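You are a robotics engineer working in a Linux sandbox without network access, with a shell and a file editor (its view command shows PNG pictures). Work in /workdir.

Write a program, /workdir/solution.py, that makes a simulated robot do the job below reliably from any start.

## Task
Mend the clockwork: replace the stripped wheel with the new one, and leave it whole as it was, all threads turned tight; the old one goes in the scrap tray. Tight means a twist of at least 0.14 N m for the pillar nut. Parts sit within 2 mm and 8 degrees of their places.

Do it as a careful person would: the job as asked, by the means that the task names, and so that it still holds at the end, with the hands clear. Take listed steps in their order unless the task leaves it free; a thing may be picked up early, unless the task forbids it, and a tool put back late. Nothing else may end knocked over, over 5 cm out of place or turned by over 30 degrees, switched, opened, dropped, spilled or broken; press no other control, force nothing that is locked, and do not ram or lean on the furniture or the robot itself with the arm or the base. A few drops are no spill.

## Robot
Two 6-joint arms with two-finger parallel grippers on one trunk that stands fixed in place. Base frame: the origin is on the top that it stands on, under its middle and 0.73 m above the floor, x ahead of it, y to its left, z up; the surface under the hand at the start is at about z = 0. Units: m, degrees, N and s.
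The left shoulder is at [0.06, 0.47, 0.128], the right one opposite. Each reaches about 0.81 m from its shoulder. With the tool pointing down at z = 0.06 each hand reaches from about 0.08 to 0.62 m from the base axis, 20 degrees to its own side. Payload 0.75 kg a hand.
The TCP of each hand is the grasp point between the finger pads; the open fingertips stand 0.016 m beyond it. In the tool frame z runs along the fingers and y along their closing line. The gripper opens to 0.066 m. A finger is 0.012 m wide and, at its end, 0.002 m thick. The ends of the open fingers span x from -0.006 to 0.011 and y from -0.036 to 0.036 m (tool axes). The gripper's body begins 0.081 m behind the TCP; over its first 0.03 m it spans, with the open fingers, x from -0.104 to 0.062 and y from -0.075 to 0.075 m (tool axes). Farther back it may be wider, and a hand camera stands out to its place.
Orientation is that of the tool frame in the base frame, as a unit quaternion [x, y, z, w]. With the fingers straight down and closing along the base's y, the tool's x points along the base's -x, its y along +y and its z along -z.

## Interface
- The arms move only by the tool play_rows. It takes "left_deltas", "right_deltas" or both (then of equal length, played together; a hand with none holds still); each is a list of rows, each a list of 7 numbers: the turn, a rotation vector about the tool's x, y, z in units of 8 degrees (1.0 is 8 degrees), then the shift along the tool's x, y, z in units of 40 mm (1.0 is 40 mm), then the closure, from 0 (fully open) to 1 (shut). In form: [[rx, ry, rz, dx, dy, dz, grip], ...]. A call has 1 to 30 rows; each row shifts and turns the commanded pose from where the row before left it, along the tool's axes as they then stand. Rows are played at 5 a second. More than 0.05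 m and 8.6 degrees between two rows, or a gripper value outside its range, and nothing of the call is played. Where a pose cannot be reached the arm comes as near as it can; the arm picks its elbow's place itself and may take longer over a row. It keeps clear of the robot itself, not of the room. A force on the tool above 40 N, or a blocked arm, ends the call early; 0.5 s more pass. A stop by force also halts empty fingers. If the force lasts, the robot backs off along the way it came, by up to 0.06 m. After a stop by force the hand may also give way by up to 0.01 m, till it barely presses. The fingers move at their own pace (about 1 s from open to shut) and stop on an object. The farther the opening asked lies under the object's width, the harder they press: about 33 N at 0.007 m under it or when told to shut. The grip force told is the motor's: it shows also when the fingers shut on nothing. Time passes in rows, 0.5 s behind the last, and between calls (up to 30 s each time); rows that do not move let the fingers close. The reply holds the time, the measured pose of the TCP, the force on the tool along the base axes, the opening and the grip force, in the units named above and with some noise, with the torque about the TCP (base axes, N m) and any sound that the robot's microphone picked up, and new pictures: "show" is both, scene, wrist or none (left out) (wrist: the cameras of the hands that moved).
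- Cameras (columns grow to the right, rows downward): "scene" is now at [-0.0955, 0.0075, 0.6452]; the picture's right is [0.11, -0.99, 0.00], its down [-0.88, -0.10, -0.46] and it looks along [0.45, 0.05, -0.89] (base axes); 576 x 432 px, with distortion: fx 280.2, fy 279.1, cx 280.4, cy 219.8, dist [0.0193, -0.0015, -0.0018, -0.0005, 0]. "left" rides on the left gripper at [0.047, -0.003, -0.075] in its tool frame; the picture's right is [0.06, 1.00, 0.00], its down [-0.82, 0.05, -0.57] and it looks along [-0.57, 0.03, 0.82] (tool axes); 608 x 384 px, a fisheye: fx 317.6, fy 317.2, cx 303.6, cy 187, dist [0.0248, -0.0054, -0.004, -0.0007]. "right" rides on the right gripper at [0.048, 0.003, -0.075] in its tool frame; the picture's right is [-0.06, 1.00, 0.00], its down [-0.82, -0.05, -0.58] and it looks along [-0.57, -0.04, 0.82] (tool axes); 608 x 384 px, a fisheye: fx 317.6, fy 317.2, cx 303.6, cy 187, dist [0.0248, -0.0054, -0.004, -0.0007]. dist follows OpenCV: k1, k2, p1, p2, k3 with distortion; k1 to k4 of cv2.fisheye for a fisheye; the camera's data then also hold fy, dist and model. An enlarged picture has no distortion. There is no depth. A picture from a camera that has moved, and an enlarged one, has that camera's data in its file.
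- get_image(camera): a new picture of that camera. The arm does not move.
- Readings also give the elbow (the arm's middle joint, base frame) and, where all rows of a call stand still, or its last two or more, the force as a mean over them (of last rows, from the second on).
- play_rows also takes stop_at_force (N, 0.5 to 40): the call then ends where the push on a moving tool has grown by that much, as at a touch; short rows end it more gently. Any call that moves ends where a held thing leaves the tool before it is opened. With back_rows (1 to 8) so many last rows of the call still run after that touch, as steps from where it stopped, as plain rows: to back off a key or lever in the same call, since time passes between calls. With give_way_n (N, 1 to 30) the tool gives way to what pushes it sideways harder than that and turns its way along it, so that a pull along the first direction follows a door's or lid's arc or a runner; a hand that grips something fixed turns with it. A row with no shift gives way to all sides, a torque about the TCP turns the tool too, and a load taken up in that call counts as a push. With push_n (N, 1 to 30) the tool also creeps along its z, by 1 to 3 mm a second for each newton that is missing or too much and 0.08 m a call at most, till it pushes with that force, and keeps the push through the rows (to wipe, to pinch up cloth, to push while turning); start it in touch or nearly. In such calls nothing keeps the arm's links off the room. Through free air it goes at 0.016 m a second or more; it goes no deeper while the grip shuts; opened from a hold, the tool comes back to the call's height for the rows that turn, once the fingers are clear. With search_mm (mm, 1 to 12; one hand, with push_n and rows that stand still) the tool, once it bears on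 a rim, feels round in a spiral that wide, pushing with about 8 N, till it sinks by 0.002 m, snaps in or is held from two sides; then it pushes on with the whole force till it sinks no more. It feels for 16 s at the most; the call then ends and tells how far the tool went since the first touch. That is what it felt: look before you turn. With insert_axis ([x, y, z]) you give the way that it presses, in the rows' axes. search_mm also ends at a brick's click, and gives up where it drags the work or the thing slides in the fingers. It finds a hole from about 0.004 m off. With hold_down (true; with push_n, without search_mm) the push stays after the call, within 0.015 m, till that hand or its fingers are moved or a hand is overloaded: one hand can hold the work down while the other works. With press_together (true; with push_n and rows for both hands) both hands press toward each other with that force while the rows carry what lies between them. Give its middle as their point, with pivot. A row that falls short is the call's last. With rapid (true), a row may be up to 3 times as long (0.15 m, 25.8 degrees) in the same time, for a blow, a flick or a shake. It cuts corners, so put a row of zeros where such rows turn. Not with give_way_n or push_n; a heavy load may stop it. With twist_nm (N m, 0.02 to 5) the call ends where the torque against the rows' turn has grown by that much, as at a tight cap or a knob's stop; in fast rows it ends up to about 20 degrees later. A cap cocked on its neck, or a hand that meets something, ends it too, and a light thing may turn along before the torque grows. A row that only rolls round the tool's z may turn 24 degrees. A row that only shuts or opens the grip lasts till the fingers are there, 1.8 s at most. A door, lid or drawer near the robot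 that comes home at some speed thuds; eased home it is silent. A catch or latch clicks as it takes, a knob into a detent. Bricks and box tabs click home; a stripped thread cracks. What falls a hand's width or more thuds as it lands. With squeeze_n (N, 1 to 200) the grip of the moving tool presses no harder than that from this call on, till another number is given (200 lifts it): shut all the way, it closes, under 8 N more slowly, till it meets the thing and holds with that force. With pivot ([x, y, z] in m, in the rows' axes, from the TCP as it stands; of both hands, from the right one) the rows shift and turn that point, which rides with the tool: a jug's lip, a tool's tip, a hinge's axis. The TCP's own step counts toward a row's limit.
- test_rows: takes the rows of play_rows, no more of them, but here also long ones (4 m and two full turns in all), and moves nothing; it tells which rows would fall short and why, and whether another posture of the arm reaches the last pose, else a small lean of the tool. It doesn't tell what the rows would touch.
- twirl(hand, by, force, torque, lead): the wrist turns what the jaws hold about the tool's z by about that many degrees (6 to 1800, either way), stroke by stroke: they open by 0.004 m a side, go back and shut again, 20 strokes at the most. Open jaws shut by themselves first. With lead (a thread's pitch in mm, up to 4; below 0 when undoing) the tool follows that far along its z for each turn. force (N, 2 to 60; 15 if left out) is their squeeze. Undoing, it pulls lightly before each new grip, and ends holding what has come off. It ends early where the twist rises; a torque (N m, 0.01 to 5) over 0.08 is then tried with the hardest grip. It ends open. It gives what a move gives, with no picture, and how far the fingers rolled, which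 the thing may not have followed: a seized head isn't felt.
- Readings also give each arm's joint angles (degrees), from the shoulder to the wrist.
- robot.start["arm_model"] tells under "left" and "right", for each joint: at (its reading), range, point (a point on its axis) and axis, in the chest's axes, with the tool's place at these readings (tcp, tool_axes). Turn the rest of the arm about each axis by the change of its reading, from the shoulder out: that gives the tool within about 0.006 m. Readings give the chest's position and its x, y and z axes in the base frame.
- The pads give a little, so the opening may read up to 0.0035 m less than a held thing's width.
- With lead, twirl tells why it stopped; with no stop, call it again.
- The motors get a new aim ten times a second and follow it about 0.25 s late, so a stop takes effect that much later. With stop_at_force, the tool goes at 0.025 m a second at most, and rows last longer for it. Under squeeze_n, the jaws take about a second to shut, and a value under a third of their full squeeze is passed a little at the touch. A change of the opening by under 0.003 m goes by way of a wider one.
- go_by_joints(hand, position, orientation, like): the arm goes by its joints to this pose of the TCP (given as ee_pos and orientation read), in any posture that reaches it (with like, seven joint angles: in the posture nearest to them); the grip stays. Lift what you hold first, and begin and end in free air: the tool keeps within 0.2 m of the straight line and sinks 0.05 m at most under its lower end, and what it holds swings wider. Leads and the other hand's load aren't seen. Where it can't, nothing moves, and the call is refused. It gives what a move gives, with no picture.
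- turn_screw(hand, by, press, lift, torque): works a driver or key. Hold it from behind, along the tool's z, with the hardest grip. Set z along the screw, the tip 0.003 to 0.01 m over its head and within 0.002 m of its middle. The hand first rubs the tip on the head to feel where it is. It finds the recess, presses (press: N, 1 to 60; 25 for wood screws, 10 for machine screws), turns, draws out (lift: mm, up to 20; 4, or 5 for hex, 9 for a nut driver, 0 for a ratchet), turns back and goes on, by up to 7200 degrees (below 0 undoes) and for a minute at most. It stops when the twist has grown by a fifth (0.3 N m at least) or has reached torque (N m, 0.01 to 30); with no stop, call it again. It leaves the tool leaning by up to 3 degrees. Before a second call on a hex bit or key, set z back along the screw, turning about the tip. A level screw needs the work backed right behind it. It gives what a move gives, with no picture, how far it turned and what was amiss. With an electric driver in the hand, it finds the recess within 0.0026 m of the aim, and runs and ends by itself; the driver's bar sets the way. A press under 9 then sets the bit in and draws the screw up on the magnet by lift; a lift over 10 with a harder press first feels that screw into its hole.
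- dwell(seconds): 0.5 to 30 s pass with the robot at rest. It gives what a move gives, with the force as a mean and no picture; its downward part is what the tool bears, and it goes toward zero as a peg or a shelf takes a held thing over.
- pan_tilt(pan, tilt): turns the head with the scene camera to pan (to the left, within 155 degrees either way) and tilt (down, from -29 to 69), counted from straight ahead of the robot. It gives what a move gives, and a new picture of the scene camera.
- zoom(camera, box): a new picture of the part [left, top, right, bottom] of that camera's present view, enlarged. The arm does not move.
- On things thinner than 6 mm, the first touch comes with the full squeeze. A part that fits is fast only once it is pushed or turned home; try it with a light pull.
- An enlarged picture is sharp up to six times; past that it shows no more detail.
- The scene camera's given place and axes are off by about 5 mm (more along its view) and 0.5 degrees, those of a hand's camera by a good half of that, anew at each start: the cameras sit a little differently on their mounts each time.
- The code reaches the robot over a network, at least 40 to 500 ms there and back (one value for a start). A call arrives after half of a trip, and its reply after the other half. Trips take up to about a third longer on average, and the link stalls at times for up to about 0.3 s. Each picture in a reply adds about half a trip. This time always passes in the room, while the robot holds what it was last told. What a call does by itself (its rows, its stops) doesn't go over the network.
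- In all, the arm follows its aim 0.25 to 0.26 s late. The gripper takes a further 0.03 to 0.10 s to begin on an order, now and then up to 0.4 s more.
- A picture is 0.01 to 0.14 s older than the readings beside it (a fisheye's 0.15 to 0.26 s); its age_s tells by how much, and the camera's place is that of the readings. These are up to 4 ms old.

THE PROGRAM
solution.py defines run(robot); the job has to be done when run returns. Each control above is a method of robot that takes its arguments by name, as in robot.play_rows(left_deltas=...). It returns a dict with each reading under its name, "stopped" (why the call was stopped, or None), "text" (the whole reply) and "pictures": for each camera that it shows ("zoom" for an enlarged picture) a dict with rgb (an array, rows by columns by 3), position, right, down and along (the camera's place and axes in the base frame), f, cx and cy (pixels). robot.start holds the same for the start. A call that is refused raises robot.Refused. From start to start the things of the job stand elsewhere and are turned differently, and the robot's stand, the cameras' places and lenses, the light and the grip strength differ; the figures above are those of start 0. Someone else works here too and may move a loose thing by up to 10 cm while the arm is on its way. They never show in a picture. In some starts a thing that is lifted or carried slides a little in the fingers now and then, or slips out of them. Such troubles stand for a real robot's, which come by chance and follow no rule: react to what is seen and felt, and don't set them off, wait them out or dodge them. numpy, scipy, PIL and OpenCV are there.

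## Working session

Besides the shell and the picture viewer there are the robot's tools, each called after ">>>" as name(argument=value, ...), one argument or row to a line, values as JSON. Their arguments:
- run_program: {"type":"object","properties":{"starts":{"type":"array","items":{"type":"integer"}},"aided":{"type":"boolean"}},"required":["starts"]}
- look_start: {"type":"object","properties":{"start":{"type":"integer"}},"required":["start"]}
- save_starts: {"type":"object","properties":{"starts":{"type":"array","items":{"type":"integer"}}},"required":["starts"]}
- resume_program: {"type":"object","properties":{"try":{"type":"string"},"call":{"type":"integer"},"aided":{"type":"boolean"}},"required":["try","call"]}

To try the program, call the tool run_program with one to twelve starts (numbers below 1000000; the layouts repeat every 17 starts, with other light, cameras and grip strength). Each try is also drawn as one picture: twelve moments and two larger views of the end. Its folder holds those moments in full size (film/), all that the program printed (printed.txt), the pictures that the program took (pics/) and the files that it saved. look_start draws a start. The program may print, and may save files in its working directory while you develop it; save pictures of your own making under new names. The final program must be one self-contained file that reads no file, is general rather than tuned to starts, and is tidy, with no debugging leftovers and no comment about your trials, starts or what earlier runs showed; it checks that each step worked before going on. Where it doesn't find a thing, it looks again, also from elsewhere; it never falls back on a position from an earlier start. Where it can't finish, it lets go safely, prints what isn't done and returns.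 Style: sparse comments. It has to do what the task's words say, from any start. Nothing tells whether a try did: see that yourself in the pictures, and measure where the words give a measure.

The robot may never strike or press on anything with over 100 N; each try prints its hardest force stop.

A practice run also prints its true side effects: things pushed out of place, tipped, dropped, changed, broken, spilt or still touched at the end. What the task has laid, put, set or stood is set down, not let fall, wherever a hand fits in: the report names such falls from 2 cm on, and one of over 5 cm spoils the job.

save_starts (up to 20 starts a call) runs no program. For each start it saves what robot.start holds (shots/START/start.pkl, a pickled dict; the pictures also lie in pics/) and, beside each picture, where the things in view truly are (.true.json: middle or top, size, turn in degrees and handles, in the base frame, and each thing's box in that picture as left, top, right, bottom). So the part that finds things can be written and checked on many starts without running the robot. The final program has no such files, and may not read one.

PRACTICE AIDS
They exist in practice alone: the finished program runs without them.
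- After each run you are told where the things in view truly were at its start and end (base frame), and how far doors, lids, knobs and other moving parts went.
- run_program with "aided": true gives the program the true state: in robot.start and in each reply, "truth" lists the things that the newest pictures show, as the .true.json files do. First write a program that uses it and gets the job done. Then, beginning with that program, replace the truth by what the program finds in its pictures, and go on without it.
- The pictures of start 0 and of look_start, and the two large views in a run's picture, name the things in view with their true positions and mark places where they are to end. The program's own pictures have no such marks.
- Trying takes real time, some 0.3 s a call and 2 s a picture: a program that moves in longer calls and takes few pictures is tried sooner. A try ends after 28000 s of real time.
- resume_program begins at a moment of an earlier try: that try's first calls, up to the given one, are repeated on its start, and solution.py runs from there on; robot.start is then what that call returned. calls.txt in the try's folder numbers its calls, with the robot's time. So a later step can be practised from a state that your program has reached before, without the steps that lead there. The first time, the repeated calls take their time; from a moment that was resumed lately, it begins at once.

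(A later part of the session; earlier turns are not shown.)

```bash
cd /workdir; sed -n 1500,1990p solution.py
```

```text
        arm.open_to(part.opening)
        arm.part = None
        part.put(on, pose)

    def crowding(self, part, hand, relief):
        """How much the fingers would run into what lies round a part."""
        end, root = np.concatenate([FINGER, (FINGER + np.roll(FINGER, 1, axis=1)) / 2], axis=1)
        finger = np.concatenate([end + share * (root - end) for share in np.linspace(0, 0.9, 14)])
        points = carry(hand, np.concatenate([(finger + Y * gap / 2) * (1, side, 1) for side in (1, -1)
                                             for gap in np.linspace(part.width, part.opening_for(hand) + 2, 4)]))
        return np.sqrt(np.clip(relief[cell_of(points)] - points[:, 2], 0, 4).sum())

    def grip_for(self, arm, part):
        """The hand pose for taking a part: square to it and toward the arm's usual yaw, if there is room."""
        grips = [(cost, hand) for cost, hand in part.grips(part.pose) if tilt_of(hand) > 128]
        hands = [hand for _, hand in grips]
        costs = np.array([cost + (180 - tilt_of(hand)) / 10 + abs(wrap(arm.yaw_of(hand) - arm.usual_yaw)) / 60
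                          for cost, hand in grips])
        if part.on is self.bench:
            relief = self.bench.relief(self.others(part), part)
            costs += [1.8 * self.crowding(part, hand, relief) for hand in hands]
            for failed in part.failed_grips:
                costs += [np.interp(norm(step_between(hand, failed)), (10, 50), (7, 0)) for hand in hands]
        return hands[self.easiest(arm, hands, costs)]

    def reach_for(self, arm, part):
        """Bring the open fingers round a part."""
        if part.lost:
            raise Missing(part)
        for other in self.arms:
            if other is not arm or arm.adrift:
                self.park(other)
        if not arm.fixed:
            self.meet_frame(arm)
        if part.astray:
            self.inspect(arm, part)
        landmark = part if part.on is self.bench else part.on
        back = 48 if isinstance(part, Arbor) else 36

        def followed(hand):
            return min((other for _, other in part.grips(part.pose)), key=lambda other: norm(step_between(hand, other)))

        hand = self.grip_for(arm, part)
        part.failed_grips += [hand] * (landmark is part)
        arm.open_to(part.opening if part.astray else max(part.opening, 34))
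        self.travel(arm, hand @ shift(z=-back))
        self.sight(arm, landmark, first=True)
        arm.settle(followed(hand) @ shift(z=22 - back), side=2, height=2)
        picture = self.sight(arm, landmark)
        hand = followed(hand)
        if isinstance(part, Arbor) and landmark is not part:
            self.see_standing(part, picture)
            hand = shift(*carry(part.pose, part.hold) - carry(hand, PINCH)) @ hand
        arm.open_to(part.opening_for(hand))
        if part.astray or part is self.bridge and part.on is self.bench:
            arm.settle(shift(z=6) @ hand, side=1.0, height=1.5, tilt=0.5)
            arm.lower(hand, beyond=3 if part is self.bridge else -1)
            arm.relax()
        else:
            arm.settle(hand, side=0.9)

    def comes_free(self, arm, under):
        """Raise the held part a little, and see whether the thing under it stays behind."""
        if arm.part is self.bridge:
            return self.slides_off(arm, self.bridge)
        height = (inv(under.pose) @ arm.pose)[2, 3]
        arm.rise(7)
        self.sight(arm, under)
        return (inv(under.pose) @ arm.pose)[2, 3] > height + 2

    def slides_off(self, arm, bridge):
        """The bridge binds on its studs if it is tilted or pushed aside. So it is drawn up in short steps
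        and levelled in each, and where an end stays behind it is shifted a little."""
        unseen, step = arm.read[2, 3] - arm.pose[2, 3], 7
        besides = [(0, 0.3), (0, 0.9), (0.7, -0.4), (-0.7, -0.4), (0, 0)]
        low = carry(bridge.pose, bridge.guides)[:, 2].min()
        for _ in range(18):
            goal = self.frame.pose @ shift(*besides[0], low + step) @ inv(bridge.local)
            move, height, lean = step_between(arm.pose, goal), arm.read[2, 3], bridge.lean
            arm.nudge(np.linalg.solve(arm.jacobian, move), pace=2.5, free=False)
            self.fix(arm)
            low = carry(bridge.pose, bridge.guides)[:, 2].min()
            step = np.clip(4.5 + move[2] - (arm.read[2, 3] - height), 5, 10)
            stuck, dragged = abs(bridge.lean - lean) > 2, arm.read[2, 3] - arm.pose[2, 3] > unseen + 5
            if stuck:
                step, besides = 1, besides[1:]
            if low > STUD_TOP + 1.5 or dragged or len(besides) + stuck < 2:
                break
        return low > STUD_TOP + 1.5

    def lift_out(self, arm, under):
        """Raise the held part from the thing that it is in. If it is stuck, let go of it there."""
        part = arm.part
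        if isinstance(part, Arbor) and tilt_of(part.pose) > 3.5:
            straight = upright(part.pose, part.pose[2, 3] + 1) @ inv(part.local)
            arm.nudge(arm.plan(straight, part.local[:3, 3], 0.5, 0.5), free=False)
        place, seat = under.local, inv(under.pose) @ part.pose
        with suppress(Missing, NoWay):
            if self.comes_free(arm, under):
                return
        under.local = place
        arm.lower(under.pose @ seat @ inv(part.local), beyond=6)
        self.release(arm, under, under.pose @ seat)
        raise Trouble(f"the {part.name} does not come free")

    def pick_up(self, arm, part):
        under = part.on
        if under is self.bench:
            return self.grasp(arm, part)
        self.sight(arm, under)
        self.grasp(arm, part)
        self.lift_out(arm, under)

    def take(self, part):
        """Pick a part up, with the other hand if the usual one cannot get to it."""
        arm, other = self.arms[::-1] if part is self.old else self.arms
        try:
            self.reach_for(arm, part)
        except NoWay:
            arm = other
            self.reach_for(arm, part)
        self.pick_up(arm, part)
        arm.rise(14)
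        arm.rise(min(18, (self.raised(arm, arm.pose) - arm.pose)[2, 3]))
        self.look(arm)

    def insert(self, arm, thing, seat):
        """Lower the held part into its seat on a thing, and let go of it."""
        part = arm.part

        def goal(above=0.0, beside=0.0):
            return shift(z=above) @ thing.pose @ seat @ inv(part.local) @ shift(beside)

        for beside in (0, 0, 0.8, -0.8, 0, 1.6, -1.6):
            self.travel(arm, goal(max(35, TRAVEL_HEIGHT - 8 - seat[2, 3]) if thing is self.frame else 55))
            self.sight(arm, thing, first=True)
            arm.settle(goal(part.entry + 9), carry(part.local, part.guides), side=1.5, height=1.5)
            self.sight(arm, thing)
            guides = carry(part.local, part.guides)
            arm.settle(goal(part.entry + 3, beside), guides, side=0.6, height=0.6)
            left_over = arm.lower(goal(0, beside), guides.mean(0))
            if -2.5 < left_over < 1.8:
                return self.release(arm, thing, thing.pose @ seat)
            if part is self.bridge:
                self.lift_out(arm, thing)
                if not part.is_held_square:
                    break
            else:
                arm.rise(max(0, part.entry + 4 - left_over))
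            if isinstance(part, Nut) and left_over < 0:
                part.local = part.local @ Nut.OVER
                raise Trouble(f"the {part.name} slides over the thread, so it is upside down")
        raise NoWay(f"the {part.name} does not go into its place")

    def set_down(self, arm, pose, on):
        part = arm.part
        goal = pose @ inv(part.local)
        arm.settle(shift(z=7) @ goal, side=3, height=1.5)
        if arm.lower(goal, beyond=1 if 15 < tilt_of(pose) < 165 else 8) > 9:
            raise Trouble(f"the {part.name} does not get down to the table")
        self.release(arm, on, part.pose)
        arm.rise(25)

    def lay_aside(self, arm):
        """Lay the held part on a bare spot of the table, as upright as the hand can turn it."""
        part = arm.part
        radius = 62 if part is self.bridge else 42
        taken = [(p.at, p.radius + 6) for p in self.parts if p.on is self.bench and not p.lost]
        spots = self.bench.free_spots(radius, taken + self.bad_spots)
        spots = spots[np.abs(np.linalg.norm(spots - arm.shoulder[:2], axis=1) - 370) < 150]
        best = carry(self.frame.pose, (40, 130 if part is self.old else -130, 0))[:2]
        spots = spots[np.argsort(np.linalg.norm(spots - best, axis=1))][:400:3]
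        most = 66 if part is self.bridge else 42
        lean = np.clip(part.lean, -32, most) if abs(part.lean) < 156 else wrap(part.lean, 180)
        level = hand_down(0, 0, 0, arm.usual_yaw, lean) @ part.local
        if part.period == 360 and tilt_of(level) < 15:
            level = turn(Z, -heading(level[:3, 0])) @ level
        level = part.grounded(shift(*-carry(level, part.middle)) @ level)
        ways = [turn(Z, a) @ level for a in (0, -60, 60, -110, 110, 180)]
        poses, costs = [shift(*at) @ T for at in spots for T in ways], 0.0
        if not part.is_held_square:  # leave room for the grip that comes next
            grips = [min(part.grips(part.at_rest(T)), key=lambda grip: grip[0])[1] for T in ways]
            hands = [shift(*at, 20) @ hand for at in spots for hand in grips]
            costs = cramp([self.bench.clearance(hand) for hand in hands]) + [arm.strain(hand) for hand in hands]
        pose = poses[self.easiest(arm, [pose @ inv(part.local) for pose in poses], costs)]
        self.bad_spots.append((carry(pose, part.middle), 0))  # until the part has been laid there
        self.travel(arm, pose @ inv(part.local) @ shift(z=-50))
        if not self.bench.is_bare(self.look(arm, WIDE_VIEW), carry(pose, part.middle)[:2], radius - 14):
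            raise Trouble("something lies on the spot")
        may_tip = abs(part.lean) > 12 or isinstance(part, Arbor)
        self.set_down(arm, pose, self.bench)
        self.bad_spots.pop()
        if may_tip:
            part.lost = part.astray = True
            self.survey([part])
        else:
            self.sight(arm, part, first=True)

    def stand_in_block(self, arm):
        part = arm.part
        if self.block.lost:
            raise Missing(self.block)
        used = [p.local[:2, 3] for p in self.parts if p.on is self.block]
        holes = [carry(self.block.pose, (*at, BLOCK_TOP - HOLE_DEPTH)) for at in BLOCK_HOLES
                 if all(norm(at - other) > 10 for other in used)]
        holes.sort(key=lambda at: -at[1] + 200 * (norm((at - self.new.pose[:3, 3])[:2]) < 70))
        poses = [shift(*at) @ turn(Z, a) for a in (0, -25, 25, -50, 60, -100, 120, 180) for at in holes]
        seat = inv(self.block.pose) @ poses[self.easiest(arm, [pose @ inv(part.local) for pose in poses])]
        self.insert(arm, self.block, upright(seat, seat[2, 3]))
        arm.rise(25)
        self.see_standing(part, self.sight(arm, self.block))

    def scrap(self, arm):
        part = arm.part
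        if self.tray.lost:
            raise Missing(self.tray)
        ways = [part.grounded(hand_down(0, 0, 0, yaw, lean) @ part.local)
                for lean in (0, -12, 12) for yaw in (-90, -60, -30, 0, -130)]
        poses = [shift(*self.tray.pose[:2, 3] - carry(T, part.middle)[:2], TRAY_FLOOR) @ T for T in ways]
        place = inv(self.tray.pose) @ poses[self.easiest(arm, [pose @ inv(part.local) for pose in poses])]
        self.travel(arm, shift(z=70) @ self.tray.pose @ place @ inv(part.local))
        self.sight(arm, self.tray, first=True)
        self.set_down(arm, self.tray.pose @ place, self.tray)
        pose = part.pose
        self.survey([self.tray])
        if not (self.tray.is_under(carry(pose, part.middle)) and self.bench.is_filled(self.tray.pose)):
            part.put(self.bench, pose)
            part.lost = True
            raise Missing(part)

    # Nuts

    def on_nut(self, nut, yaw, up=0.0):
        return pinch_at(carry(nut.pose, nut.hold) + up * Z, yaw)

    def stroke_ends(self, arm, nut):
        """How far the hand can turn either way over a nut."""
        ends = []
        for step in (-4, 4):
            yaw = 90
            while (abs(yaw + step - arm.bearing(nut.pose)) < 165
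                   and self.bench.clearance(self.on_nut(nut, yaw + step)) > 10):
                yaw += step
            while abs(yaw - 90) > 20 and not arm.can_reach(self.on_nut(nut, yaw)):
                yaw -= 4 * step
            ends.append(yaw)
        return ends

    def swing_back(self, arm, nut, yaw):
        """Turn the open fingers about a nut, above the pivots that stand out of the bridge."""
        arm.open_to(44)
        if carry(arm.pose, PINCH)[2] < THREAD_TOP + 1:
            arm.rise(5)
        back = arm.yaw_of(arm.pose) - yaw
        arm.play([arm.aim @ turn(Z, back * k / 3) for k in (1, 2, 3)], rapid=True)
        arm.settle(self.on_nut(nut, yaw), side=1.3)

    def regrip(self, arm, nut, yaw, squeeze=200):
        self.swing_back(arm, nut, yaw)
        self.close_on(arm, nut, squeeze)

    def roll(self, arm, nut, start, end):
        """Turn the hand about a nut. Tells the clockwise torque that the wrist is left with."""
        yaws = np.linspace(start, end, int(np.ceil(abs(end - start) / 23)) + 1)[1:]
        arm.play([arm.aim_for(self.on_nut(nut, yaw, 0.5 if end > start else -1)) for yaw in yaws], rapid=True)
        return arm.twist

    def wind(self, arm, nut, start, end):
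        twist = self.roll(arm, nut, start, end)
        height = np.clip(nut.local[2, 3] + (end - start) / 360 * PITCH, BRIDGE_TOP, THREAD_TOP)
        nut.local = shift(*nut.home[:2, 3], height)
        return twist

    def unscrew(self, nut):
        """Each new grip settles on the knurl, so the strokes are whole eighths of a turn."""
        arm = self.right
        self.reach_for(arm, nut)
        low, high = self.stroke_ends(arm, nut)
        nut.seated = False
        to_go, full = max(12, round(8 * (THREAD_TOP - nut.local[2, 3]) / PITCH) + 4), max(1, (high - low) // 45)
        while to_go:
            stroke = to_go % full or full
            self.regrip(arm, nut, low)
            height = arm.read[2, 3]
            self.wind(arm, nut, low, low + 45 * stroke)
            to_go, risen = to_go - stroke, arm.read[2, 3] - height
            if to_go < 10 and risen > 2.5:
                nut.local = shift(z=risen) @ nut.local
                break
        self.pick_up(arm, nut)
        arm.rise(12)

    def tighten(self, arm, nut):
        """Turn the nut on in small steps with the hardest grip. Tells whether it took the twist."""
        self.swing_back(arm, nut, 132)
        friction = np.mean([self.roll(arm, nut, yaw + 1.5, yaw) for yaw in np.arange(129, 119, -1.5)])
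        self.close_on(arm, nut)
        yaw, twists, held = 120, [0.0] * 5, 0.0
        while yaw > 55 and held < TIGHT:
            step = 0.8 if twists[-1] > 0.08 else 1.6
            twists.append(self.roll(arm, nut, yaw, yaw - step) - friction)
            yaw, held = yaw - step, max(held, np.mean(twists[-5:]))
        arm.open_to(nut.opening)
        return held > TIGHT_ENOUGH

    def screw_on(self, nut):
        """Run a nut down with a light grip till the fingers slip on it, then tighten it."""
        arm = self.right
        low, high = self.stroke_ends(arm, nut)
        yaw, twists = low, []
        slack = 360 * (nut.local[2, 3] - BRIDGE_TOP) / PITCH - 110
        while slack > -1200:
            if yaw < low + 18:
                yaw = high
                self.regrip(arm, nut, yaw, squeeze=20)
            step, gap = min(max(slack, 18), yaw - low), arm.gap
            twists.append(self.wind(arm, nut, yaw, yaw - step))
            yaw, slack = yaw - step, slack - step
            risen = -arm.miss(self.on_nut(nut, yaw))[2]
            if risen > 3.2 and nut.local[2, 3] + risen > THREAD_TOP + 2:
                nut.local = shift(z=risen) @ nut.local
                self.grasp(arm, nut)
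                raise Trouble(f"the {nut.name} has not taken the thread")
            if arm.gap > gap + 0.3 or twists[-1] > np.median(twists) + SNUG:
                if self.tighten(arm, nut):
                    return True
                yaw, slack = low, slack - 65
        return False

    # The steps

    def take_off(self, part):
        if isinstance(part, Nut):
            self.unscrew(part)
        else:
            self.take(part)

    def put_away(self, part):
        arm = part.on
        with suppress(NoWay):
            if part is self.old:
                return self.scrap(arm)
            if isinstance(part, Arbor) and -51 < part.lean < 58:
                return self.stand_in_block(arm)
        self.lay_aside(arm)

    def put_back(self, part):
        arm, is_nut = self.right, isinstance(part, Nut)
        if is_nut and part.on is self.frame:
            self.reach_for(arm, part)
        else:
            self.take(part)
            if part.on is not arm or not part.is_held_square:
                return  # it has to be put down and taken anew
            seat = shift(z=(THREAD_TOP - BRIDGE_TOP) * is_nut) @ part.home
            if part.period < 360:
                seat = seat @ turn(Z, 180 - heading(inv(part.local)[:3, 1]))
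            self.easiest(arm, [self.frame.pose @ seat @ inv(part.local)])
            self.bridge_tried |= part is self.bridge
            self.insert(arm, self.frame, seat)
        tight = not is_nut or self.screw_on(part)
        arm.rise(28 if isinstance(part, Arbor) else 22)
        part.seated = tight and self.sits_home(arm, part)
        if not part.seated:
            if is_nut:
                part.local = part.home
                self.unscrew(part)
            raise Trouble(f"the {part.name} does not sit in its place")

    def sits_home(self, arm, part):
        arm.open_to(44)
        picture = self.fix(arm)
        if part is self.bridge:
            self.see_bridge(picture)
            return carry(part.local, lifted(BUSHES + PILLARS, 0))[:, 2].max() < BRIDGE_LOW + 1.6
        if isinstance(part, Nut):
            poses = [self.frame.pose @ shift(z=z) @ part.home for z in (0, 2, 4)]
            self.see(part, picture, poses, (0.2, 0.2, 2, 0.5, 0.5, 1), 1)
        else:
            self.see_standing(part, picture)
        off = inv(part.home) @ part.local
        return norm(off[:3, 3]) < 2.6 and tilt_of(off) < 2.2 and (part.period < 360 or abs(heading(off[:3, 0])) < 4.5)

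    def check_train(self, bridge):
        """The bridge would not go on: see whether the arbors under it still stand upright."""
        self.park(self.left)
        self.bridge_tried = False
        for part in reversed(self.stack[:self.stack.index(bridge)]):
            self.travel(self.right, self.frame.pose @ part.home @ pinch_at(part.hold + 34 * Z))
            part.seated = False
            part.seated = self.sits_home(self.right, part)

    def check_anchor(self, anchor):
        """The anchor may rock while the bridge goes on, so look at it from the side."""
        arm, home = self.right, self.frame.pose @ anchor.home
        self.travel(arm, home @ pinch_at((-22, 6, 52), 0, 20))
        arm.open_to(40)
        picture = self.fix(arm)
        picture.cover_shapes(BRIDGE, inv(picture.camera) @ self.bridge.pose)
        self.see(anchor, picture, spun(home, range(-15, 16, 3)), (0.2, 0.2, 0.2, 0.4, 0.4, 6), 0.5)
        self.anchor_checked = anchor.seated = abs(heading(anchor.local[:3, 0])) < 6
        if not anchor.seated:
            raise Trouble("the anchor stands askew")

    def next_step(self):
        """What is to be done next, as things now stand."""
        for arm in self.arms:
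            if arm.part:
                return self.put_away, arm.part
        top = next((part for part in reversed(self.parts) if part.on is self.frame), None)
        for part in reversed(self.parts):
            if part.lost:
                return (self.take_off, top) if top in (self.bridge, *self.nuts) else (self.take, part)
            if part.astray:
                buried = top and len(part.failed_grips) > 1 and self.frame.is_under(part.at)
                return (self.take_off, top) if buried else (self.take, part)
        to_fit = [part for part in self.stack if not part.seated]
        if not to_fit:
            return None if self.anchor_checked else (self.check_anchor, self.anchor)
        for part in reversed(self.stack[self.stack.index(to_fit[0]) + 1:]):
            if part.on is self.frame:
                return self.take_off, part
        if to_fit[0] is self.bridge and self.bridge_tried:
            return self.take_off if self.bridge.on is self.frame else self.check_train, self.bridge
        return (self.put_back, to_fit[0]) if self.old.on is self.tray else (self.take_off, self.old)

    def recover(self, trouble):
        """Get the hands clear and look for whatever has gone astray."""
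        for arm in self.arms:
            if not self.is_parked(arm):
                arm.relax()
            if arm.part and arm.is_empty:
                arm.part.put(self.bench, arm.part.pose)
                arm.part.lost, arm.part.astray, arm.part = True, True, None
            if not arm.part and arm.grip == 1 and arm.gap > 1:
                arm.open_to(arm.gap + 14)
        missed = trouble.thing if isinstance(trouble, Missing) and not trouble.thing.seated else None
        self.survey(self.fixtures + [part for part in self.parts if part.lost or part.astray or part is missed])

    def work(self):
        trouble, patience = Missing(self.frame), 16
        for _ in range(90):
            try:
                if trouble:
                    self.recover(trouble)
                if self.frame.lost or self.new.lost and self.bridge.seated:
                    raise Missing(self.frame if self.frame.lost else self.new)
                trouble, step = None, self.next_step()
                if step is None:
                    return
                action, part = step
                action(part)
            except Trouble as new_trouble:
                trouble, patience = new_trouble, patience - 1
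                if not patience or sum(len(arm.bumps) for arm in self.arms) > 3:
                    raise

    def finish(self):
        """Let go safely, get the hands clear and tell what is left undone."""
        for arm in self.arms:
            for action in 3 * [lambda: arm.part and self.lay_aside(arm)] + [lambda: self.park(arm)]:
                try:
                    action()
                except (Trouble, self.robot.Refused) as trouble:
                    print(f"While clearing away: {trouble}")
        undone = [f"the {part.name} is not fitted" for part in self.stack if not part.seated]
        if self.old.on is not self.tray:
            undone.append("the stripped wheel is not in the scrap tray")
        if not undone and not self.anchor_checked:
            undone.append("the anchor may stand askew")
        print("Not done: " + "; ".join(undone) if undone else "The clockwork is mended.")


def run(robot):
    job = Job(robot)
    try:
        job.unfold()
        job.work()
    except (Trouble, robot.Refused) as trouble:
        print(f"Giving up: {trouble}")
    job.finish()
```

>>> run_program(
  starts=[93,94,95,96,97,98,99,100,101,102,103,104],
  aided=false,
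)

```text
start 93: the program ran to its end; ended at 1727 s after 1258 calls; force stops 0; side effects: none; picture: runs/032_start93/film.png
truly, at the start (base frame, m): new wheel middle [0.074, -0.099, 0.021], turned 154.0 degrees; fourth wheel middle [0.18, -0.006, 0.04], turned -90.0 degrees; escape wheel middle [0.172, -0.024, 0.04], turned -90.0 degrees; blue anchor middle [0.173, -0.039, 0.04], turned -90.0 degrees; train bridge middle [0.163, -0.024, 0.057], turned -90.0 degrees; pillar nut middle [0.145, 0.013, 0.063], turned -90.0 degrees; pillar nut middle [0.179, -0.061, 0.063], turned -90.0 degrees; stripped wheel middle [0.171, 0.015, 0.04], turned -90.0 degrees; scrap tray top [0.088, 0.235, 0.004], turned -97.0 degrees; brass frame middle [0.171, 0.015, 0.043], turned -90.0 degrees; arbor block middle [0.185, -0.204, 0.009], turned -105.0 degrees; leaflet middle [0.325, 0.362, 0.133], turned -95.0 degrees; bridge rest middle [0.171, 0.23, 0.007], turned -90.0 degrees; scrap tray middle [0.088, 0.235, 0.011], turned -97.0 degrees
truly, at the end (base frame, m): new wheel middle [0.171, 0.015, 0.04], turned 179.0 degrees; fourth wheel middle [0.18, -0.006, 0.04], turned -90.0 degrees; escape wheel middle [0.171, -0.024, 0.04], turned -90.0 degrees; blue anchor middle [0.173, -0.039, 0.04], turned -90.0 degrees; train bridge middle [0.163, -0.024, 0.057], turned -90.0 degrees; pillar nut middle [0.145, 0.013, 0.063], turned 59.0 degrees; pillar nut middle [0.179, -0.061, 0.063], turned 100.0 degrees; stripped wheel middle [0.088, 0.235, 0.025], turned -92.0 degrees; scrap tray top [0.088, 0.235, 0.004], turned -97.0 degrees; leaflet middle [0.325, 0.362, 0.133], turned -95.0 degrees; scrap tray middle [0.088, 0.235, 0.011], turned -97.0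 degrees; bridge rest middle [0.171, 0.23, 0.007], turned -90.0 degrees; arbor block middle [0.185, -0.206, 0.009], turned -105.0 degrees; brass frame middle [0.171, 0.015, 0.043], turned -90.0 degrees
The clockwork is mended.

start 94: the program ran to its end; ended at 1296 s after 942 calls; force stops 0; side effects: none; picture: runs/032_start94/film.png
truly, at the start (base frame, m): new wheel middle [0.009, -0.192, 0.021], turned -163.0 degrees; fourth wheel middle [0.18, -0.056, 0.04], turned -90.0 degrees; escape wheel middle [0.172, -0.074, 0.04], turned -90.0 degrees; blue anchor middle [0.173, -0.089, 0.04], turned -90.0 degrees; train bridge middle [0.163, -0.074, 0.057], turned -90.0 degrees; pillar nut middle [0.145, -0.037, 0.063], turned -90.0 degrees; pillar nut middle [0.179, -0.111, 0.063], turned -90.0 degrees; stripped wheel middle [0.171, -0.035, 0.04], turned -90.0 degrees; scrap tray top [0.13, 0.324, 0.004], turned -100.0 degrees; arbor block middle [0.258, -0.307, 0.009], turned -102.0 degrees; brass frame middle [0.171, -0.035, 0.043], turned -90.0 degrees; leaflet middle [0.336, 0.347, 0.133], turned -87.0 degrees; bridge rest middle [0.071, 0.118, 0.007], turned -61.0 degrees; scrap tray middle [0.13, 0.324, 0.011], turned -100.0 degrees
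truly, at the end (base frame, m): new wheel middle [0.171, -0.035, 0.04], turned 179.0 degrees; fourth wheel middle [0.18, -0.056, 0.04], turned -90.0 degrees; escape wheel middle [0.172, -0.074, 0.04], turned -90.0 degrees; blue anchor middle [0.173, -0.089, 0.04], turned -90.0 degrees; train bridge middle [0.163, -0.074, 0.057], turned -90.0 degrees; pillar nut middle [0.145, -0.037, 0.063], turned -135.0 degrees; pillar nut middle [0.179, -0.111, 0.063], turned -176.0 degrees; stripped wheel middle [0.131, 0.324, 0.025], turned -90.0 degrees; scrap tray top [0.131, 0.324, 0.004], turned -100.0 degrees; leaflet middle [0.336, 0.347, 0.133], turned -87.0 degrees; scrap tray middle [0.131, 0.324, 0.011], turned -100.0 degrees; arbor block middle [0.257, -0.309, 0.009], turned -101.0 degrees; bridge rest middle [0.071, 0.118, 0.007], turned -61.0 degrees; brass frame middle [0.171, -0.035, 0.043], turned -90.0 degrees
The clockwork is mended.

start 95: the program ran to its end; ended at 1335 s after 949 calls; force stops 0; side effects: none; picture: runs/032_start95/film.png
truly, at the start (base frame, m): new wheel middle [0.275, -0.15, 0.021], turned -88.0 degrees; fourth wheel middle [0.13, -0.006, 0.04], turned -90.0 degrees; escape wheel middle [0.122, -0.024, 0.04], turned -90.0 degrees; blue anchor middle [0.123, -0.039, 0.04], turned -90.0 degrees; train bridge middle [0.113, -0.024, 0.057], turned -90.0 degrees; pillar nut middle [0.095, 0.013, 0.063], turned -90.0 degrees; pillar nut middle [0.129, -0.061, 0.063], turned -90.0 degrees; stripped wheel middle [0.121, 0.015, 0.04], turned -90.0 degrees; scrap tray top [0.011, 0.215, 0.004], turned -65.0 degrees; leaflet middle [0.294, 0.234, 0.133], turned -88.0 degrees; brass frame middle [0.121, 0.015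, 0.043], turned -90.0 degrees; bridge rest middle [0.126, 0.199, 0.007], turned -109.0 degrees; scrap tray middle [0.011, 0.215, 0.011], turned -65.0 degrees; arbor block middle [-0.034, -0.247, 0.009], turned -88.0 degrees
truly, at the end (base frame, m): new wheel middle [0.121, 0.015, 0.04], turned -91.0 degrees; fourth wheel middle [0.13, -0.006, 0.04], turned -90.0 degrees; escape wheel middle [0.122, -0.024, 0.04], turned -90.0 degrees; blue anchor middle [0.123, -0.039, 0.04], turned -90.0 degrees; train bridge middle [0.113, -0.024, 0.057], turned -91.0 degrees; pillar nut middle [0.095, 0.013, 0.063], turned -44.0 degrees; pillar nut middle [0.129, -0.061, 0.063], turned -61.0 degrees; stripped wheel middle [0.008, 0.214, 0.025], turned -90.0 degrees; scrap tray top [0.011, 0.215, 0.004], turned -65.0 degrees; leaflet middle [0.294, 0.234, 0.133], turned -88.0 degrees; bridge rest middle [0.126, 0.199, 0.007], turned -109.0 degrees; scrap tray middle [0.011, 0.215, 0.011], turned -65.0 degrees; arbor block middle [-0.034, -0.247, 0.009], turned -88.0 degrees; brass frame middle [0.121, 0.015, 0.043], turned -90.0 degrees
The clockwork is mended.

start 96: the program ran to its end; ended at 1611 s after 1058 calls; force stops 0; side effects: none; picture: runs/032_start96/film.png
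truly, at the start (base frame, m): new wheel middle [0.077, -0.252, 0.017], turned 92.0 degrees; fourth wheel middle [0.18, 0.044, 0.04], turned -90.0 degrees; escape wheel middle [0.172, 0.026, 0.04], turned -90.0 degrees; blue anchor middle [0.173, 0.011, 0.04], turned -90.0 degrees; train bridge middle [0.163, 0.026, 0.057], turned -90.0 degrees; pillar nut middle [0.145, 0.063, 0.063], turned -90.0 degrees; pillar nut middle [0.179, -0.011, 0.063], turned -90.0 degrees; stripped wheel middle [0.171, 0.065, 0.04], turned -90.0 degrees; scrap tray top [0.035, 0.285, 0.004], turned -119.0 degrees; leaflet middle [0.321, 0.396, 0.133], turned -90.0 degrees; brass frame middle [0.171, 0.065, 0.043], turned -90.0 degrees; bridge rest middle [0.166, 0.288, 0.007], turned -66.0 degrees; arbor block middle [0.11, -0.183, 0.009], turned -53.0 degrees; scrap tray middle [0.035, 0.285, 0.011], turned -119.0 degrees
truly, at the end (base frame, m): new wheel middle [0.171, 0.065, 0.04], turned -90.0 degrees; fourth wheel middle [0.18, 0.044, 0.04], turned -90.0 degrees; escape wheel middle [0.171, 0.026, 0.04], turned -90.0 degrees; blue anchor middle [0.173, 0.011, 0.04], turned -90.0 degrees; train bridge middle [0.163, 0.026, 0.057], turned -91.0 degrees; pillar nut middle [0.145, 0.063, 0.063], turned -86.0 degrees; pillar nut middle [0.179, -0.011, 0.063], turned -57.0 degrees; stripped wheel middle [0.034, 0.283, 0.025], turned -90.0 degrees; scrap tray top [0.035, 0.284, 0.004], turned -119.0 degrees; bridge rest middle [0.166, 0.288, 0.007], turned -66.0 degrees; leaflet middle [0.321, 0.396, 0.133], turned -90.0 degrees; arbor block middle [0.11, -0.187, 0.009], turned -54.0 degrees; scrap tray middle [0.035, 0.284, 0.011], turned -119.0 degrees; brass frame middle [0.171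, 0.065, 0.043], turned -90.0 degrees
The clockwork is mended.

start 97: the program ran to its end; ended at 1360 s after 933 calls; force stops 0; side effects: none; picture: runs/032_start97/film.png
truly, at the start (base frame, m): new wheel middle [0.084, -0.022, 0.021], turned -6.0 degrees; fourth wheel middle [0.18, 0.044, 0.04], turned -90.0 degrees; escape wheel middle [0.172, 0.026, 0.04], turned -90.0 degrees; blue anchor middle [0.173, 0.011, 0.04], turned -90.0 degrees; train bridge middle [0.163, 0.026, 0.057], turned -90.0 degrees; pillar nut middle [0.145, 0.063, 0.063], turned -90.0 degrees; pillar nut middle [0.179, -0.011, 0.063], turned -90.0 degrees; stripped wheel middle [0.171, 0.065, 0.04], turned -90.0 degrees; scrap tray top [0.062, 0.27, 0.004], turned -63.0 degrees; leaflet middle [0.328, 0.407, 0.133], turned -87.0 degrees; brass frame middle [0.171, 0.065, 0.043], turned -90.0 degrees; bridge rest middle [0.173, 0.25, 0.007], turned -95.0 degrees; scrap tray middle [0.062, 0.27, 0.011], turned -63.0 degrees; arbor block middle [0.082, -0.205, 0.009], turned -61.0 degrees
truly, at the end (base frame, m): new wheel middle [0.171, 0.065, 0.04], turned 90.0 degrees; fourth wheel middle [0.18, 0.044, 0.04], turned -90.0 degrees; escape wheel middle [0.171, 0.026, 0.04], turned -90.0 degrees; blue anchor middle [0.173, 0.011, 0.04], turned -90.0 degrees; train bridge middle [0.163, 0.026, 0.057], turned -90.0 degrees; pillar nut middle [0.145, 0.063, 0.063], turned 103.0 degrees; pillar nut middle [0.179, -0.011, 0.063], turned -51.0 degrees; stripped wheel middle [0.064, 0.268, 0.025], turned -90.0 degrees; scrap tray top [0.062, 0.269, 0.004], turned -63.0 degrees; bridge rest middle [0.173, 0.25, 0.007], turned -95.0 degrees; leaflet middle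 [0.328, 0.407, 0.133], turned -87.0 degrees; scrap tray middle [0.062, 0.269, 0.011], turned -63.0 degrees; arbor block middle [0.082, -0.205, 0.009], turned -61.0 degrees; brass frame middle [0.171, 0.065, 0.043], turned -90.0 degrees
The clockwork is mended.

start 98: the program ran to its end; ended at 1319 s after 962 calls; force stops 0; side effects: none; picture: runs/032_start98/film.png
truly, at the start (base frame, m): new wheel middle [0.298, 0.027, 0.021], turned 114.0 degrees; fourth wheel middle [0.18, 0.044, 0.04], turned -90.0 degrees; escape wheel middle [0.172, 0.026, 0.04], turned -90.0 degrees; blue anchor middle [0.173, 0.011, 0.04], turned -90.0 degrees; train bridge middle [0.163, 0.026, 0.057], turned -90.0 degrees; pillar nut middle [0.145, 0.063, 0.063], turned -90.0 degrees; pillar nut middle [0.179, -0.011, 0.063], turned -90.0 degrees; stripped wheel middle [0.171, 0.065, 0.04], turned -90.0 degrees; scrap tray top [0.027, 0.287, 0.004], turned -73.0 degrees; leaflet middle [0.331, 0.359, 0.133], turned -88.0 degrees; scrap tray middle [0.027, 0.287, 0.011], turned -73.0 degrees; brass frame middle [0.171, 0.065, 0.043], turned -90.0 degrees; bridge rest middle [0.073, 0.164, 0.007], turned -60.0 degrees
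truly, at the end (base frame, m): new wheel middle [0.171, 0.065, 0.04], turned 89.0 degrees; fourth wheel middle [0.18, 0.044, 0.04], turned -90.0 degrees; escape wheel middle [0.171, 0.026, 0.04], turned -90.0 degrees; blue anchor middle [0.173, 0.011, 0.04], turned -90.0 degrees; train bridge middle [0.163, 0.026, 0.057], turned -91.0 degrees; pillar nut middle [0.145, 0.063, 0.063], turned -135.0 degrees; pillar nut middle [0.179, -0.011, 0.063], turned -17.0 degrees; stripped wheel middle [0.026, 0.291, 0.025], turned -91.0 degrees; scrap tray top [0.027, 0.287, 0.004], turned -73.0 degrees; leaflet middle [0.331, 0.359, 0.133], turned -88.0 degrees; scrap tray middle [0.027, 0.287, 0.011], turned -73.0 degrees; arbor block middle [0.103, -0.164, 0.009], turned -77.0 degrees; bridge rest middle [0.073, 0.164, 0.007], turned -60.0 degrees; brass frame middle [0.171, 0.065, 0.043], turned -90.0 degrees
The clockwork is mended.

start 99: the program ran to its end; ended at 1301 s after 850 calls; force stops 0; side effects: none; picture: runs/032_start99/film.png
truly, at the start (base frame, m): new wheel middle [0.038, -0.196, 0.021], turned 18.0 degrees; fourth wheel middle [0.18, -0.106, 0.04], turned -90.0 degrees; escape wheel middle [0.172, -0.124, 0.04], turned -90.0 degrees; blue anchor middle [0.173, -0.139, 0.04], turned -90.0 degrees; train bridge middle [0.163, -0.124, 0.057], turned -90.0 degrees; pillar nut middle [0.145, -0.087, 0.063], turned -90.0 degrees; pillar nut middle [0.179, -0.161, 0.063], turned -90.0 degrees; stripped wheel middle [0.171, -0.085, 0.04], turned -90.0 degrees; scrap tray top [0.034, 0.123, 0.004], turned -115.0 degrees; arbor block middle [0.176, -0.35, 0.009], turned -102.0 degrees; leaflet middle [0.331, 0.202, 0.133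], turned -88.0 degrees
truly, at the end (base frame, m): new wheel middle [0.171, -0.085, 0.04], turned 0.0 degrees; fourth wheel middle [0.18, -0.106, 0.04], turned -90.0 degrees; escape wheel middle [0.171, -0.124, 0.04], turned -90.0 degrees; blue anchor middle [0.173, -0.138, 0.04], turned -90.0 degrees; train bridge middle [0.163, -0.124, 0.057], turned -90.0 degrees; pillar nut middle [0.145, -0.087, 0.063], turned -56.0 degrees; pillar nut middle [0.179, -0.161, 0.063], turned 21.0 degrees; stripped wheel middle [0.035, 0.125, 0.025], turned -90.0 degrees; scrap tray top [0.034, 0.123, 0.004], turned -115.0 degrees; arbor block middle [0.175, -0.352, 0.009], turned -101.0 degrees; leaflet middle [0.331, 0.202, 0.133], turned -88.0 degrees; bridge rest middle [0.18, 0.166, 0.007], turned -80.0 degrees; brass frame middle [0.171, -0.085, 0.043], turned -90.0 degrees; scrap tray middle [0.034, 0.123, 0.011], turned -115.0 degrees
The clockwork is mended.

start 100: the program ran to its end; ended at 1482 s after 972 calls; force stops 0; side effects: none; picture: runs/032_start100/film.png
truly, at the start (base frame, m): new wheel middle [0.142, -0.199, 0.021], turned 118.0 degrees; fourth wheel middle [0.13, -0.056, 0.04], turned -90.0 degrees; escape wheel middle [0.122, -0.074, 0.04], turned -90.0 degrees; blue anchor middle [0.123, -0.089, 0.04], turned -90.0 degrees; train bridge middle [0.113, -0.074, 0.057], turned -90.0 degrees; pillar nut middle [0.095, -0.037, 0.063], turned -90.0 degrees; pillar nut middle [0.129, -0.111, 0.063], turned -90.0 degrees; stripped wheel middle [0.121, -0.035, 0.04], turned -90.0 degrees; scrap tray top [0.005, 0.204, 0.004], turned -89.0 degrees; brass frame middle [0.121, -0.035, 0.043], turned -90.0 degrees; arbor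 block middle [0.012, -0.198, 0.009], turned -95.0 degrees; leaflet middle [0.283, 0.312, 0.133], turned -92.0 degrees
truly, at the end (base frame, m): new wheel middle [0.121, -0.035, 0.04], turned 90.0 degrees; fourth wheel middle [0.13, -0.056, 0.04], turned -91.0 degrees; escape wheel middle [0.121, -0.074, 0.04], turned -90.0 degrees; blue anchor middle [0.123, -0.089, 0.04], turned -91.0 degrees; train bridge middle [0.113, -0.074, 0.057], turned -90.0 degrees; pillar nut middle [0.095, -0.037, 0.063], turned 71.0 degrees; pillar nut middle [0.129, -0.111, 0.063], turned -44.0 degrees; stripped wheel middle [0.005, 0.201, 0.025], turned -89.0 degrees; scrap tray top [0.005, 0.203, 0.004], turned -89.0 degrees; leaflet middle [0.283, 0.312, 0.133], turned -92.0 degrees; arbor block middle [0.013, -0.202, 0.009], turned -95.0 degrees; scrap tray middle [0.005, 0.203, 0.011], turned -89.0 degrees; bridge rest middle [0.133, 0.135, 0.007], turned -100.0 degrees; brass frame middle [0.121, -0.035, 0.043], turned -90.0 degrees
The clockwork is mended.

start 101: the program ran to its end; ended at 1277 s after 898 calls; force stops 0; side effects: none; picture: runs/032_start101/film.png
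truly, at the start (base frame, m): new wheel middle [0.035, -0.094, 0.021], turned -121.0 degrees; fourth wheel middle [0.18, -0.056, 0.04], turned -90.0 degrees; escape wheel middle [0.172, -0.074, 0.04], turned -90.0 degrees; blue anchor middle [0.173, -0.089, 0.04], turned -90.0 degrees; train bridge middle [0.163, -0.074, 0.057], turned -90.0 degrees; pillar nut middle [0.145, -0.037, 0.063], turned -90.0 degrees; pillar nut middle [0.179, -0.111, 0.063], turned -90.0 degrees; stripped wheel middle [0.171, -0.035, 0.04], turned -90.0 degrees; scrap tray top [0.074, 0.172, 0.004], turned -57.0 degrees; arbor block middle [0.244, -0.315, 0.009], turned -127.0 degrees; brass frame middle [0.171, -0.035, 0.043], turned -90.0 degrees; leaflet middle [0.351, 0.305, 0.133], turned -90.0 degrees; bridge rest middle [0.185, 0.212, 0.007], turned -107.0 degrees; scrap tray middle [0.074, 0.172, 0.011], turned -57.0 degrees
truly, at the end (base frame, m): new wheel middle [0.171, -0.035, 0.04], turned -98.0 degrees; fourth wheel middle [0.18, -0.056, 0.04], turned -87.0 degrees; escape wheel middle [0.171, -0.074, 0.04], turned -91.0 degrees; blue anchor middle [0.173, -0.088, 0.04], turned -90.0 degrees; train bridge middle [0.163, -0.073, 0.057], turned -90.0 degrees; pillar nut middle [0.145, -0.037, 0.063], turned -64.0 degrees; pillar nut middle [0.179, -0.111, 0.063], turned -85.0 degrees; stripped wheel middle [0.074, 0.173, 0.025], turned -90.0 degrees; scrap tray top [0.074, 0.172, 0.004], turned -57.0 degrees; leaflet middle [0.351, 0.305, 0.133], turned -90.0 degrees; bridge rest middle [0.185, 0.212, 0.007], turned -107.0 degrees; arbor block middle [0.244, -0.315, 0.009], turned -128.0 degrees; scrap tray middle [0.074, 0.172, 0.011], turned -57.0 degrees; brass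 frame middle [0.171, -0.035, 0.043], turned -90.0 degrees
The clockwork is mended.

start 102: the program ran to its end; ended at 1566 s after 896 calls; force stops 0; side effects: none; picture: runs/032_start102/film.png
truly, at the start (base frame, m): new wheel middle [0.069, -0.167, 0.021], turned 124.0 degrees; fourth wheel middle [0.18, -0.056, 0.04], turned -90.0 degrees; escape wheel middle [0.172, -0.074, 0.04], turned -90.0 degrees; blue anchor middle [0.173, -0.089, 0.04], turned -90.0 degrees; train bridge middle [0.163, -0.074, 0.057], turned -90.0 degrees; pillar nut middle [0.145, -0.037, 0.063], turned -90.0 degrees; pillar nut middle [0.179, -0.111, 0.063], turned -90.0 degrees; stripped wheel middle [0.171, -0.035, 0.04], turned -90.0 degrees; scrap tray top [0.112, 0.3, 0.004], turned -78.0 degrees; brass frame middle [0.171, -0.035, 0.043], turned -90.0 degrees; arbor block middle [0.184, -0.324, 0.009], turned -68.0 degrees; leaflet middle [0.322, 0.302, 0.133], turned -88.0 degrees; bridge rest middle [0.103, 0.173, 0.007], turned -64.0 degrees; scrap tray middle [0.112, 0.3, 0.011], turned -78.0 degrees
truly, at the end (base frame, m): new wheel middle [0.171, -0.035, 0.04], turned 90.0 degrees; fourth wheel middle [0.18, -0.056, 0.04], turned -96.0 degrees; escape wheel middle [0.171, -0.074, 0.04], turned -107.0 degrees; blue anchor middle [0.173, -0.088, 0.04], turned -91.0 degrees; train bridge middle [0.163, -0.074, 0.057], turned -91.0 degrees; pillar nut middle [0.145, -0.037, 0.063], turned 24.0 degrees; pillar nut middle [0.179, -0.111, 0.063], turned -130.0 degrees; stripped wheel middle [0.112, 0.299, 0.025], turned -92.0 degrees; scrap tray top [0.112, 0.3, 0.004], turned -78.0 degrees; leaflet middle [0.322, 0.302, 0.133],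 turned -88.0 degrees; arbor block middle [0.184, -0.324, 0.009], turned -68.0 degrees; scrap tray middle [0.112, 0.3, 0.011], turned -78.0 degrees; bridge rest middle [0.103, 0.173, 0.007], turned -64.0 degrees; brass frame middle [0.171, -0.035, 0.043], turned -90.0 degrees
The clockwork is mended.

start 103: the program ran to its end; ended at 1286 s after 857 calls; force stops 0; side effects: none; picture: runs/032_start103/film.png
truly, at the start (base frame, m): new wheel middle [0.042, -0.095, 0.021], turned 63.0 degrees; fourth wheel middle [0.18, -0.106, 0.04], turned -90.0 degrees; escape wheel middle [0.172, -0.124, 0.04], turned -90.0 degrees; blue anchor middle [0.173, -0.139, 0.04], turned -90.0 degrees; train bridge middle [0.163, -0.124, 0.057], turned -90.0 degrees; pillar nut middle [0.145, -0.087, 0.063], turned -90.0 degrees; pillar nut middle [0.179, -0.161, 0.063], turned -90.0 degrees; stripped wheel middle [0.171, -0.085, 0.04], turned -90.0 degrees; scrap tray top [0.041, 0.212, 0.004], turned -81.0 degrees; leaflet middle [0.336, 0.204, 0.133], turned -90.0 degrees; brass frame middle [0.171, -0.085, 0.043], turned -90.0 degrees; bridge rest middle [0.185, 0.079, 0.007], turned -114.0 degrees; arbor block middle [0.188, -0.35, 0.009], turned -56.0 degrees; scrap tray middle [0.041, 0.212, 0.011], turned -81.0 degrees
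truly, at the end (base frame, m): new wheel middle [0.171, -0.085, 0.04], turned 89.0 degrees; fourth wheel middle [0.18, -0.106, 0.04], turned -90.0 degrees; escape wheel middle [0.171, -0.124, 0.04], turned -90.0 degrees; blue anchor middle [0.173, -0.139, 0.04], turned -90.0 degrees; train bridge middle [0.163, -0.125, 0.057], turned -90.0 degrees; pillar nut middle [0.145, -0.087, 0.063], turned -59.0 degrees; pillar nut middle [0.179, -0.161, 0.063], turned 38.0 degrees; stripped wheel middle [0.041, 0.212, 0.025], turned -90.0 degrees; scrap tray top [0.041, 0.212, 0.004], turned -81.0 degrees; leaflet middle [0.336, 0.204, 0.133], turned -90.0 degrees; arbor block middle [0.187, -0.351, 0.009], turned -56.0 degrees; scrap tray middle [0.041, 0.212, 0.011], turned -81.0 degrees; brass frame middle [0.171, -0.085, 0.043], turned -90.0 degrees; bridge rest middle [0.185, 0.079, 0.007], turned -114.0 degrees
The clockwork is mended.

start 104: the program ran to its end; ended at 1295 s after 968 calls; force stops 0; side effects: none; picture: runs/032_start104/film.png
truly, at the start (base frame, m): new wheel middle [0.075, -0.086, 0.021], turned -53.0 degrees; fourth wheel middle [0.18, -0.056, 0.04], turned -90.0 degrees; escape wheel middle [0.172, -0.074, 0.04], turned -90.0 degrees; blue anchor middle [0.173, -0.089, 0.04], turned -90.0 degrees; train bridge middle [0.163, -0.074, 0.057], turned -90.0 degrees; pillar nut middle [0.145, -0.037, 0.063], turned -90.0 degrees; pillar nut middle [0.179, -0.111, 0.063], turned -90.0 degrees; stripped wheel middle [0.171, -0.035, 0.04], turned -90.0 degrees; scrap tray top [0.036, 0.138, 0.004], turned -92.0 degrees; brass frame middle [0.171, -0.035, 0.043], turned -90.0 degrees; leaflet middle [0.308, 0.308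, 0.133], turned -91.0 degrees; bridge rest middle [0.152, 0.232, 0.007], turned -120.0 degrees; arbor block middle [0.116, -0.305, 0.009], turned -124.0 degrees; scrap tray middle [0.036, 0.138, 0.011], turned -92.0 degrees
truly, at the end (base frame, m): new wheel middle [0.171, -0.035, 0.04], turned 0.0 degrees; fourth wheel middle [0.18, -0.056, 0.04], turned -90.0 degrees; escape wheel middle [0.171, -0.074, 0.04], turned -90.0 degrees; blue anchor middle [0.173, -0.089, 0.04], turned -90.0 degrees; train bridge middle [0.162, -0.075, 0.057], turned -90.0 degrees; pillar nut middle [0.145, -0.037, 0.063], turned 123.0 degrees; pillar nut middle [0.179, -0.111, 0.063], turned -38.0 degrees; stripped wheel middle [0.036, 0.137, 0.025], turned -90.0 degrees; scrap tray top [0.036, 0.138, 0.004], turned -92.0 degrees; leaflet middle [0.308, 0.308, 0.133], turned -91.0 degrees; arbor block middle [0.116, -0.306, 0.009], turned -124.0 degrees; bridge rest middle [0.152, 0.232, 0.007], turned -120.0 degrees; scrap tray middle [0.036, 0.138, 0.011], turned -92.0 degrees; brass frame middle [0.171, -0.035, 0.043], turned -90.0 degrees
The clockwork is mended.
```

```bash
cd /workdir/runs; ls 032_start93 032_start93/film; head -c 1500 032_start93/calls.txt; echo; for s in 93 94 95 96 97 98 99 100 101 102 103 104; do echo "== $s: $(cat 032_start$s/printed.txt | tr '\n' '|') lines $(wc -l < 032_start$s/calls.txt)"; grep -n -i -E "stopped|thud|left tool|crack|refus" 032_start$s/calls.txt | cut -c1-160 | head; done
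```

```text
032_start93:
calls.txt
film
film.png
pics
printed.txt
solution.py

032_start93/film:
00_0s.png
01_53s.png
02_118s.png
03_188s.png
04_294s.png
05_449s.png
06_686s.png
07_848s.png
08_1043s.png
09_1273s.png
10_1506s.png
11_1727s.png
1 1.8 s play_rows
2 4.2 s play_rows
3 5.9 s go_by_joints
4 7.5 s go_by_joints
5 7.6 s zoom
6 7.8 s zoom
7 9.4 s pan_tilt
8 9.6 s zoom
9 9.8 s zoom
10 11.8 s zoom
11 12.0 s zoom
12 12.3 s zoom
13 12.7 s zoom
14 17.9 s zoom
15 30.2 s play_rows
16 30.3 s zoom
17 34.5 s test_rows
18 35.8 s play_rows
19 37.8 s play_rows
20 37.9 s zoom
21 40.0 s play_rows
22 41.0 s play_rows
23 41.1 s zoom
24 43.0 s play_rows
25 44.5 s play_rows
26 45.5 s play_rows
27 45.6 s test_rows
28 45.7 s test_rows
29 46.8 s play_rows
30 48.0 s play_rows
31 49.2 s play_rows
32 51.6 s play_rows
33 52.9 s play_rows
34 54.2 s play_rows
35 55.2 s play_rows
36 56.5 s play_rows
37 58.7 s play_rows
38 59.9 s play_rows
39 61.2 s play_rows
40 62.4 s play_rows
41 64.8 s play_rows
42 66.0 s play_rows
43 67.2 s play_rows
44 68.3 s play_rows
45 69.3 s play_rows
46 70.5 s play_rows
47 74.0 s play_rows
48 75.2 s play_rows
49 76.4 s play_rows
50 77.6 s play_rows
51 81.3 s play_rows
52 82.5 s play_rows
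53 83.5 s play_rows
54 84.6 s play_rows
55 85.8 s play_rows
56 89.2 s play_rows
57 90.5 s play_rows
58 91.7 s play_rows
59 92.9 s play_rows
60 96.5 s play_rows
61 97.8 s play_rows
62 98.8 s play_rows
63 100.0 s play_rows
64 103.4 s play_rows
65 104.7 s play_rows
66 105.9 s play_rows
67 107.1 s play_rows
68 110.8 s play_rows
69 112.0 s play_rows
70 113.0 s play_rows
71 114.2 s play_rows
72 117.7 s play_rows
73 118.8 s play_rows
74 120.2 s play_rows
75 121.5 s play_rows
76 125.1 s play_rows
77 126.3 s play_rows
78 127.3 s play_ro
== 93: The clockwork is mended.| lines 1258
== 94: The clockwork is mended.| lines 942
== 95: The clockwork is mended.| lines 949
== 96: The clockwork is mended.| lines 1058
== 97: The clockwork is mended.| lines 933
== 98: The clockwork is mended.| lines 962
== 99: The clockwork is mended.| lines 850
== 100: The clockwork is mended.| lines 972
== 101: The clockwork is mended.| lines 898
== 102: The clockwork is mended.| lines 896
== 103: The clockwork is mended.| lines 857
== 104: The clockwork is mended.| lines 968
```

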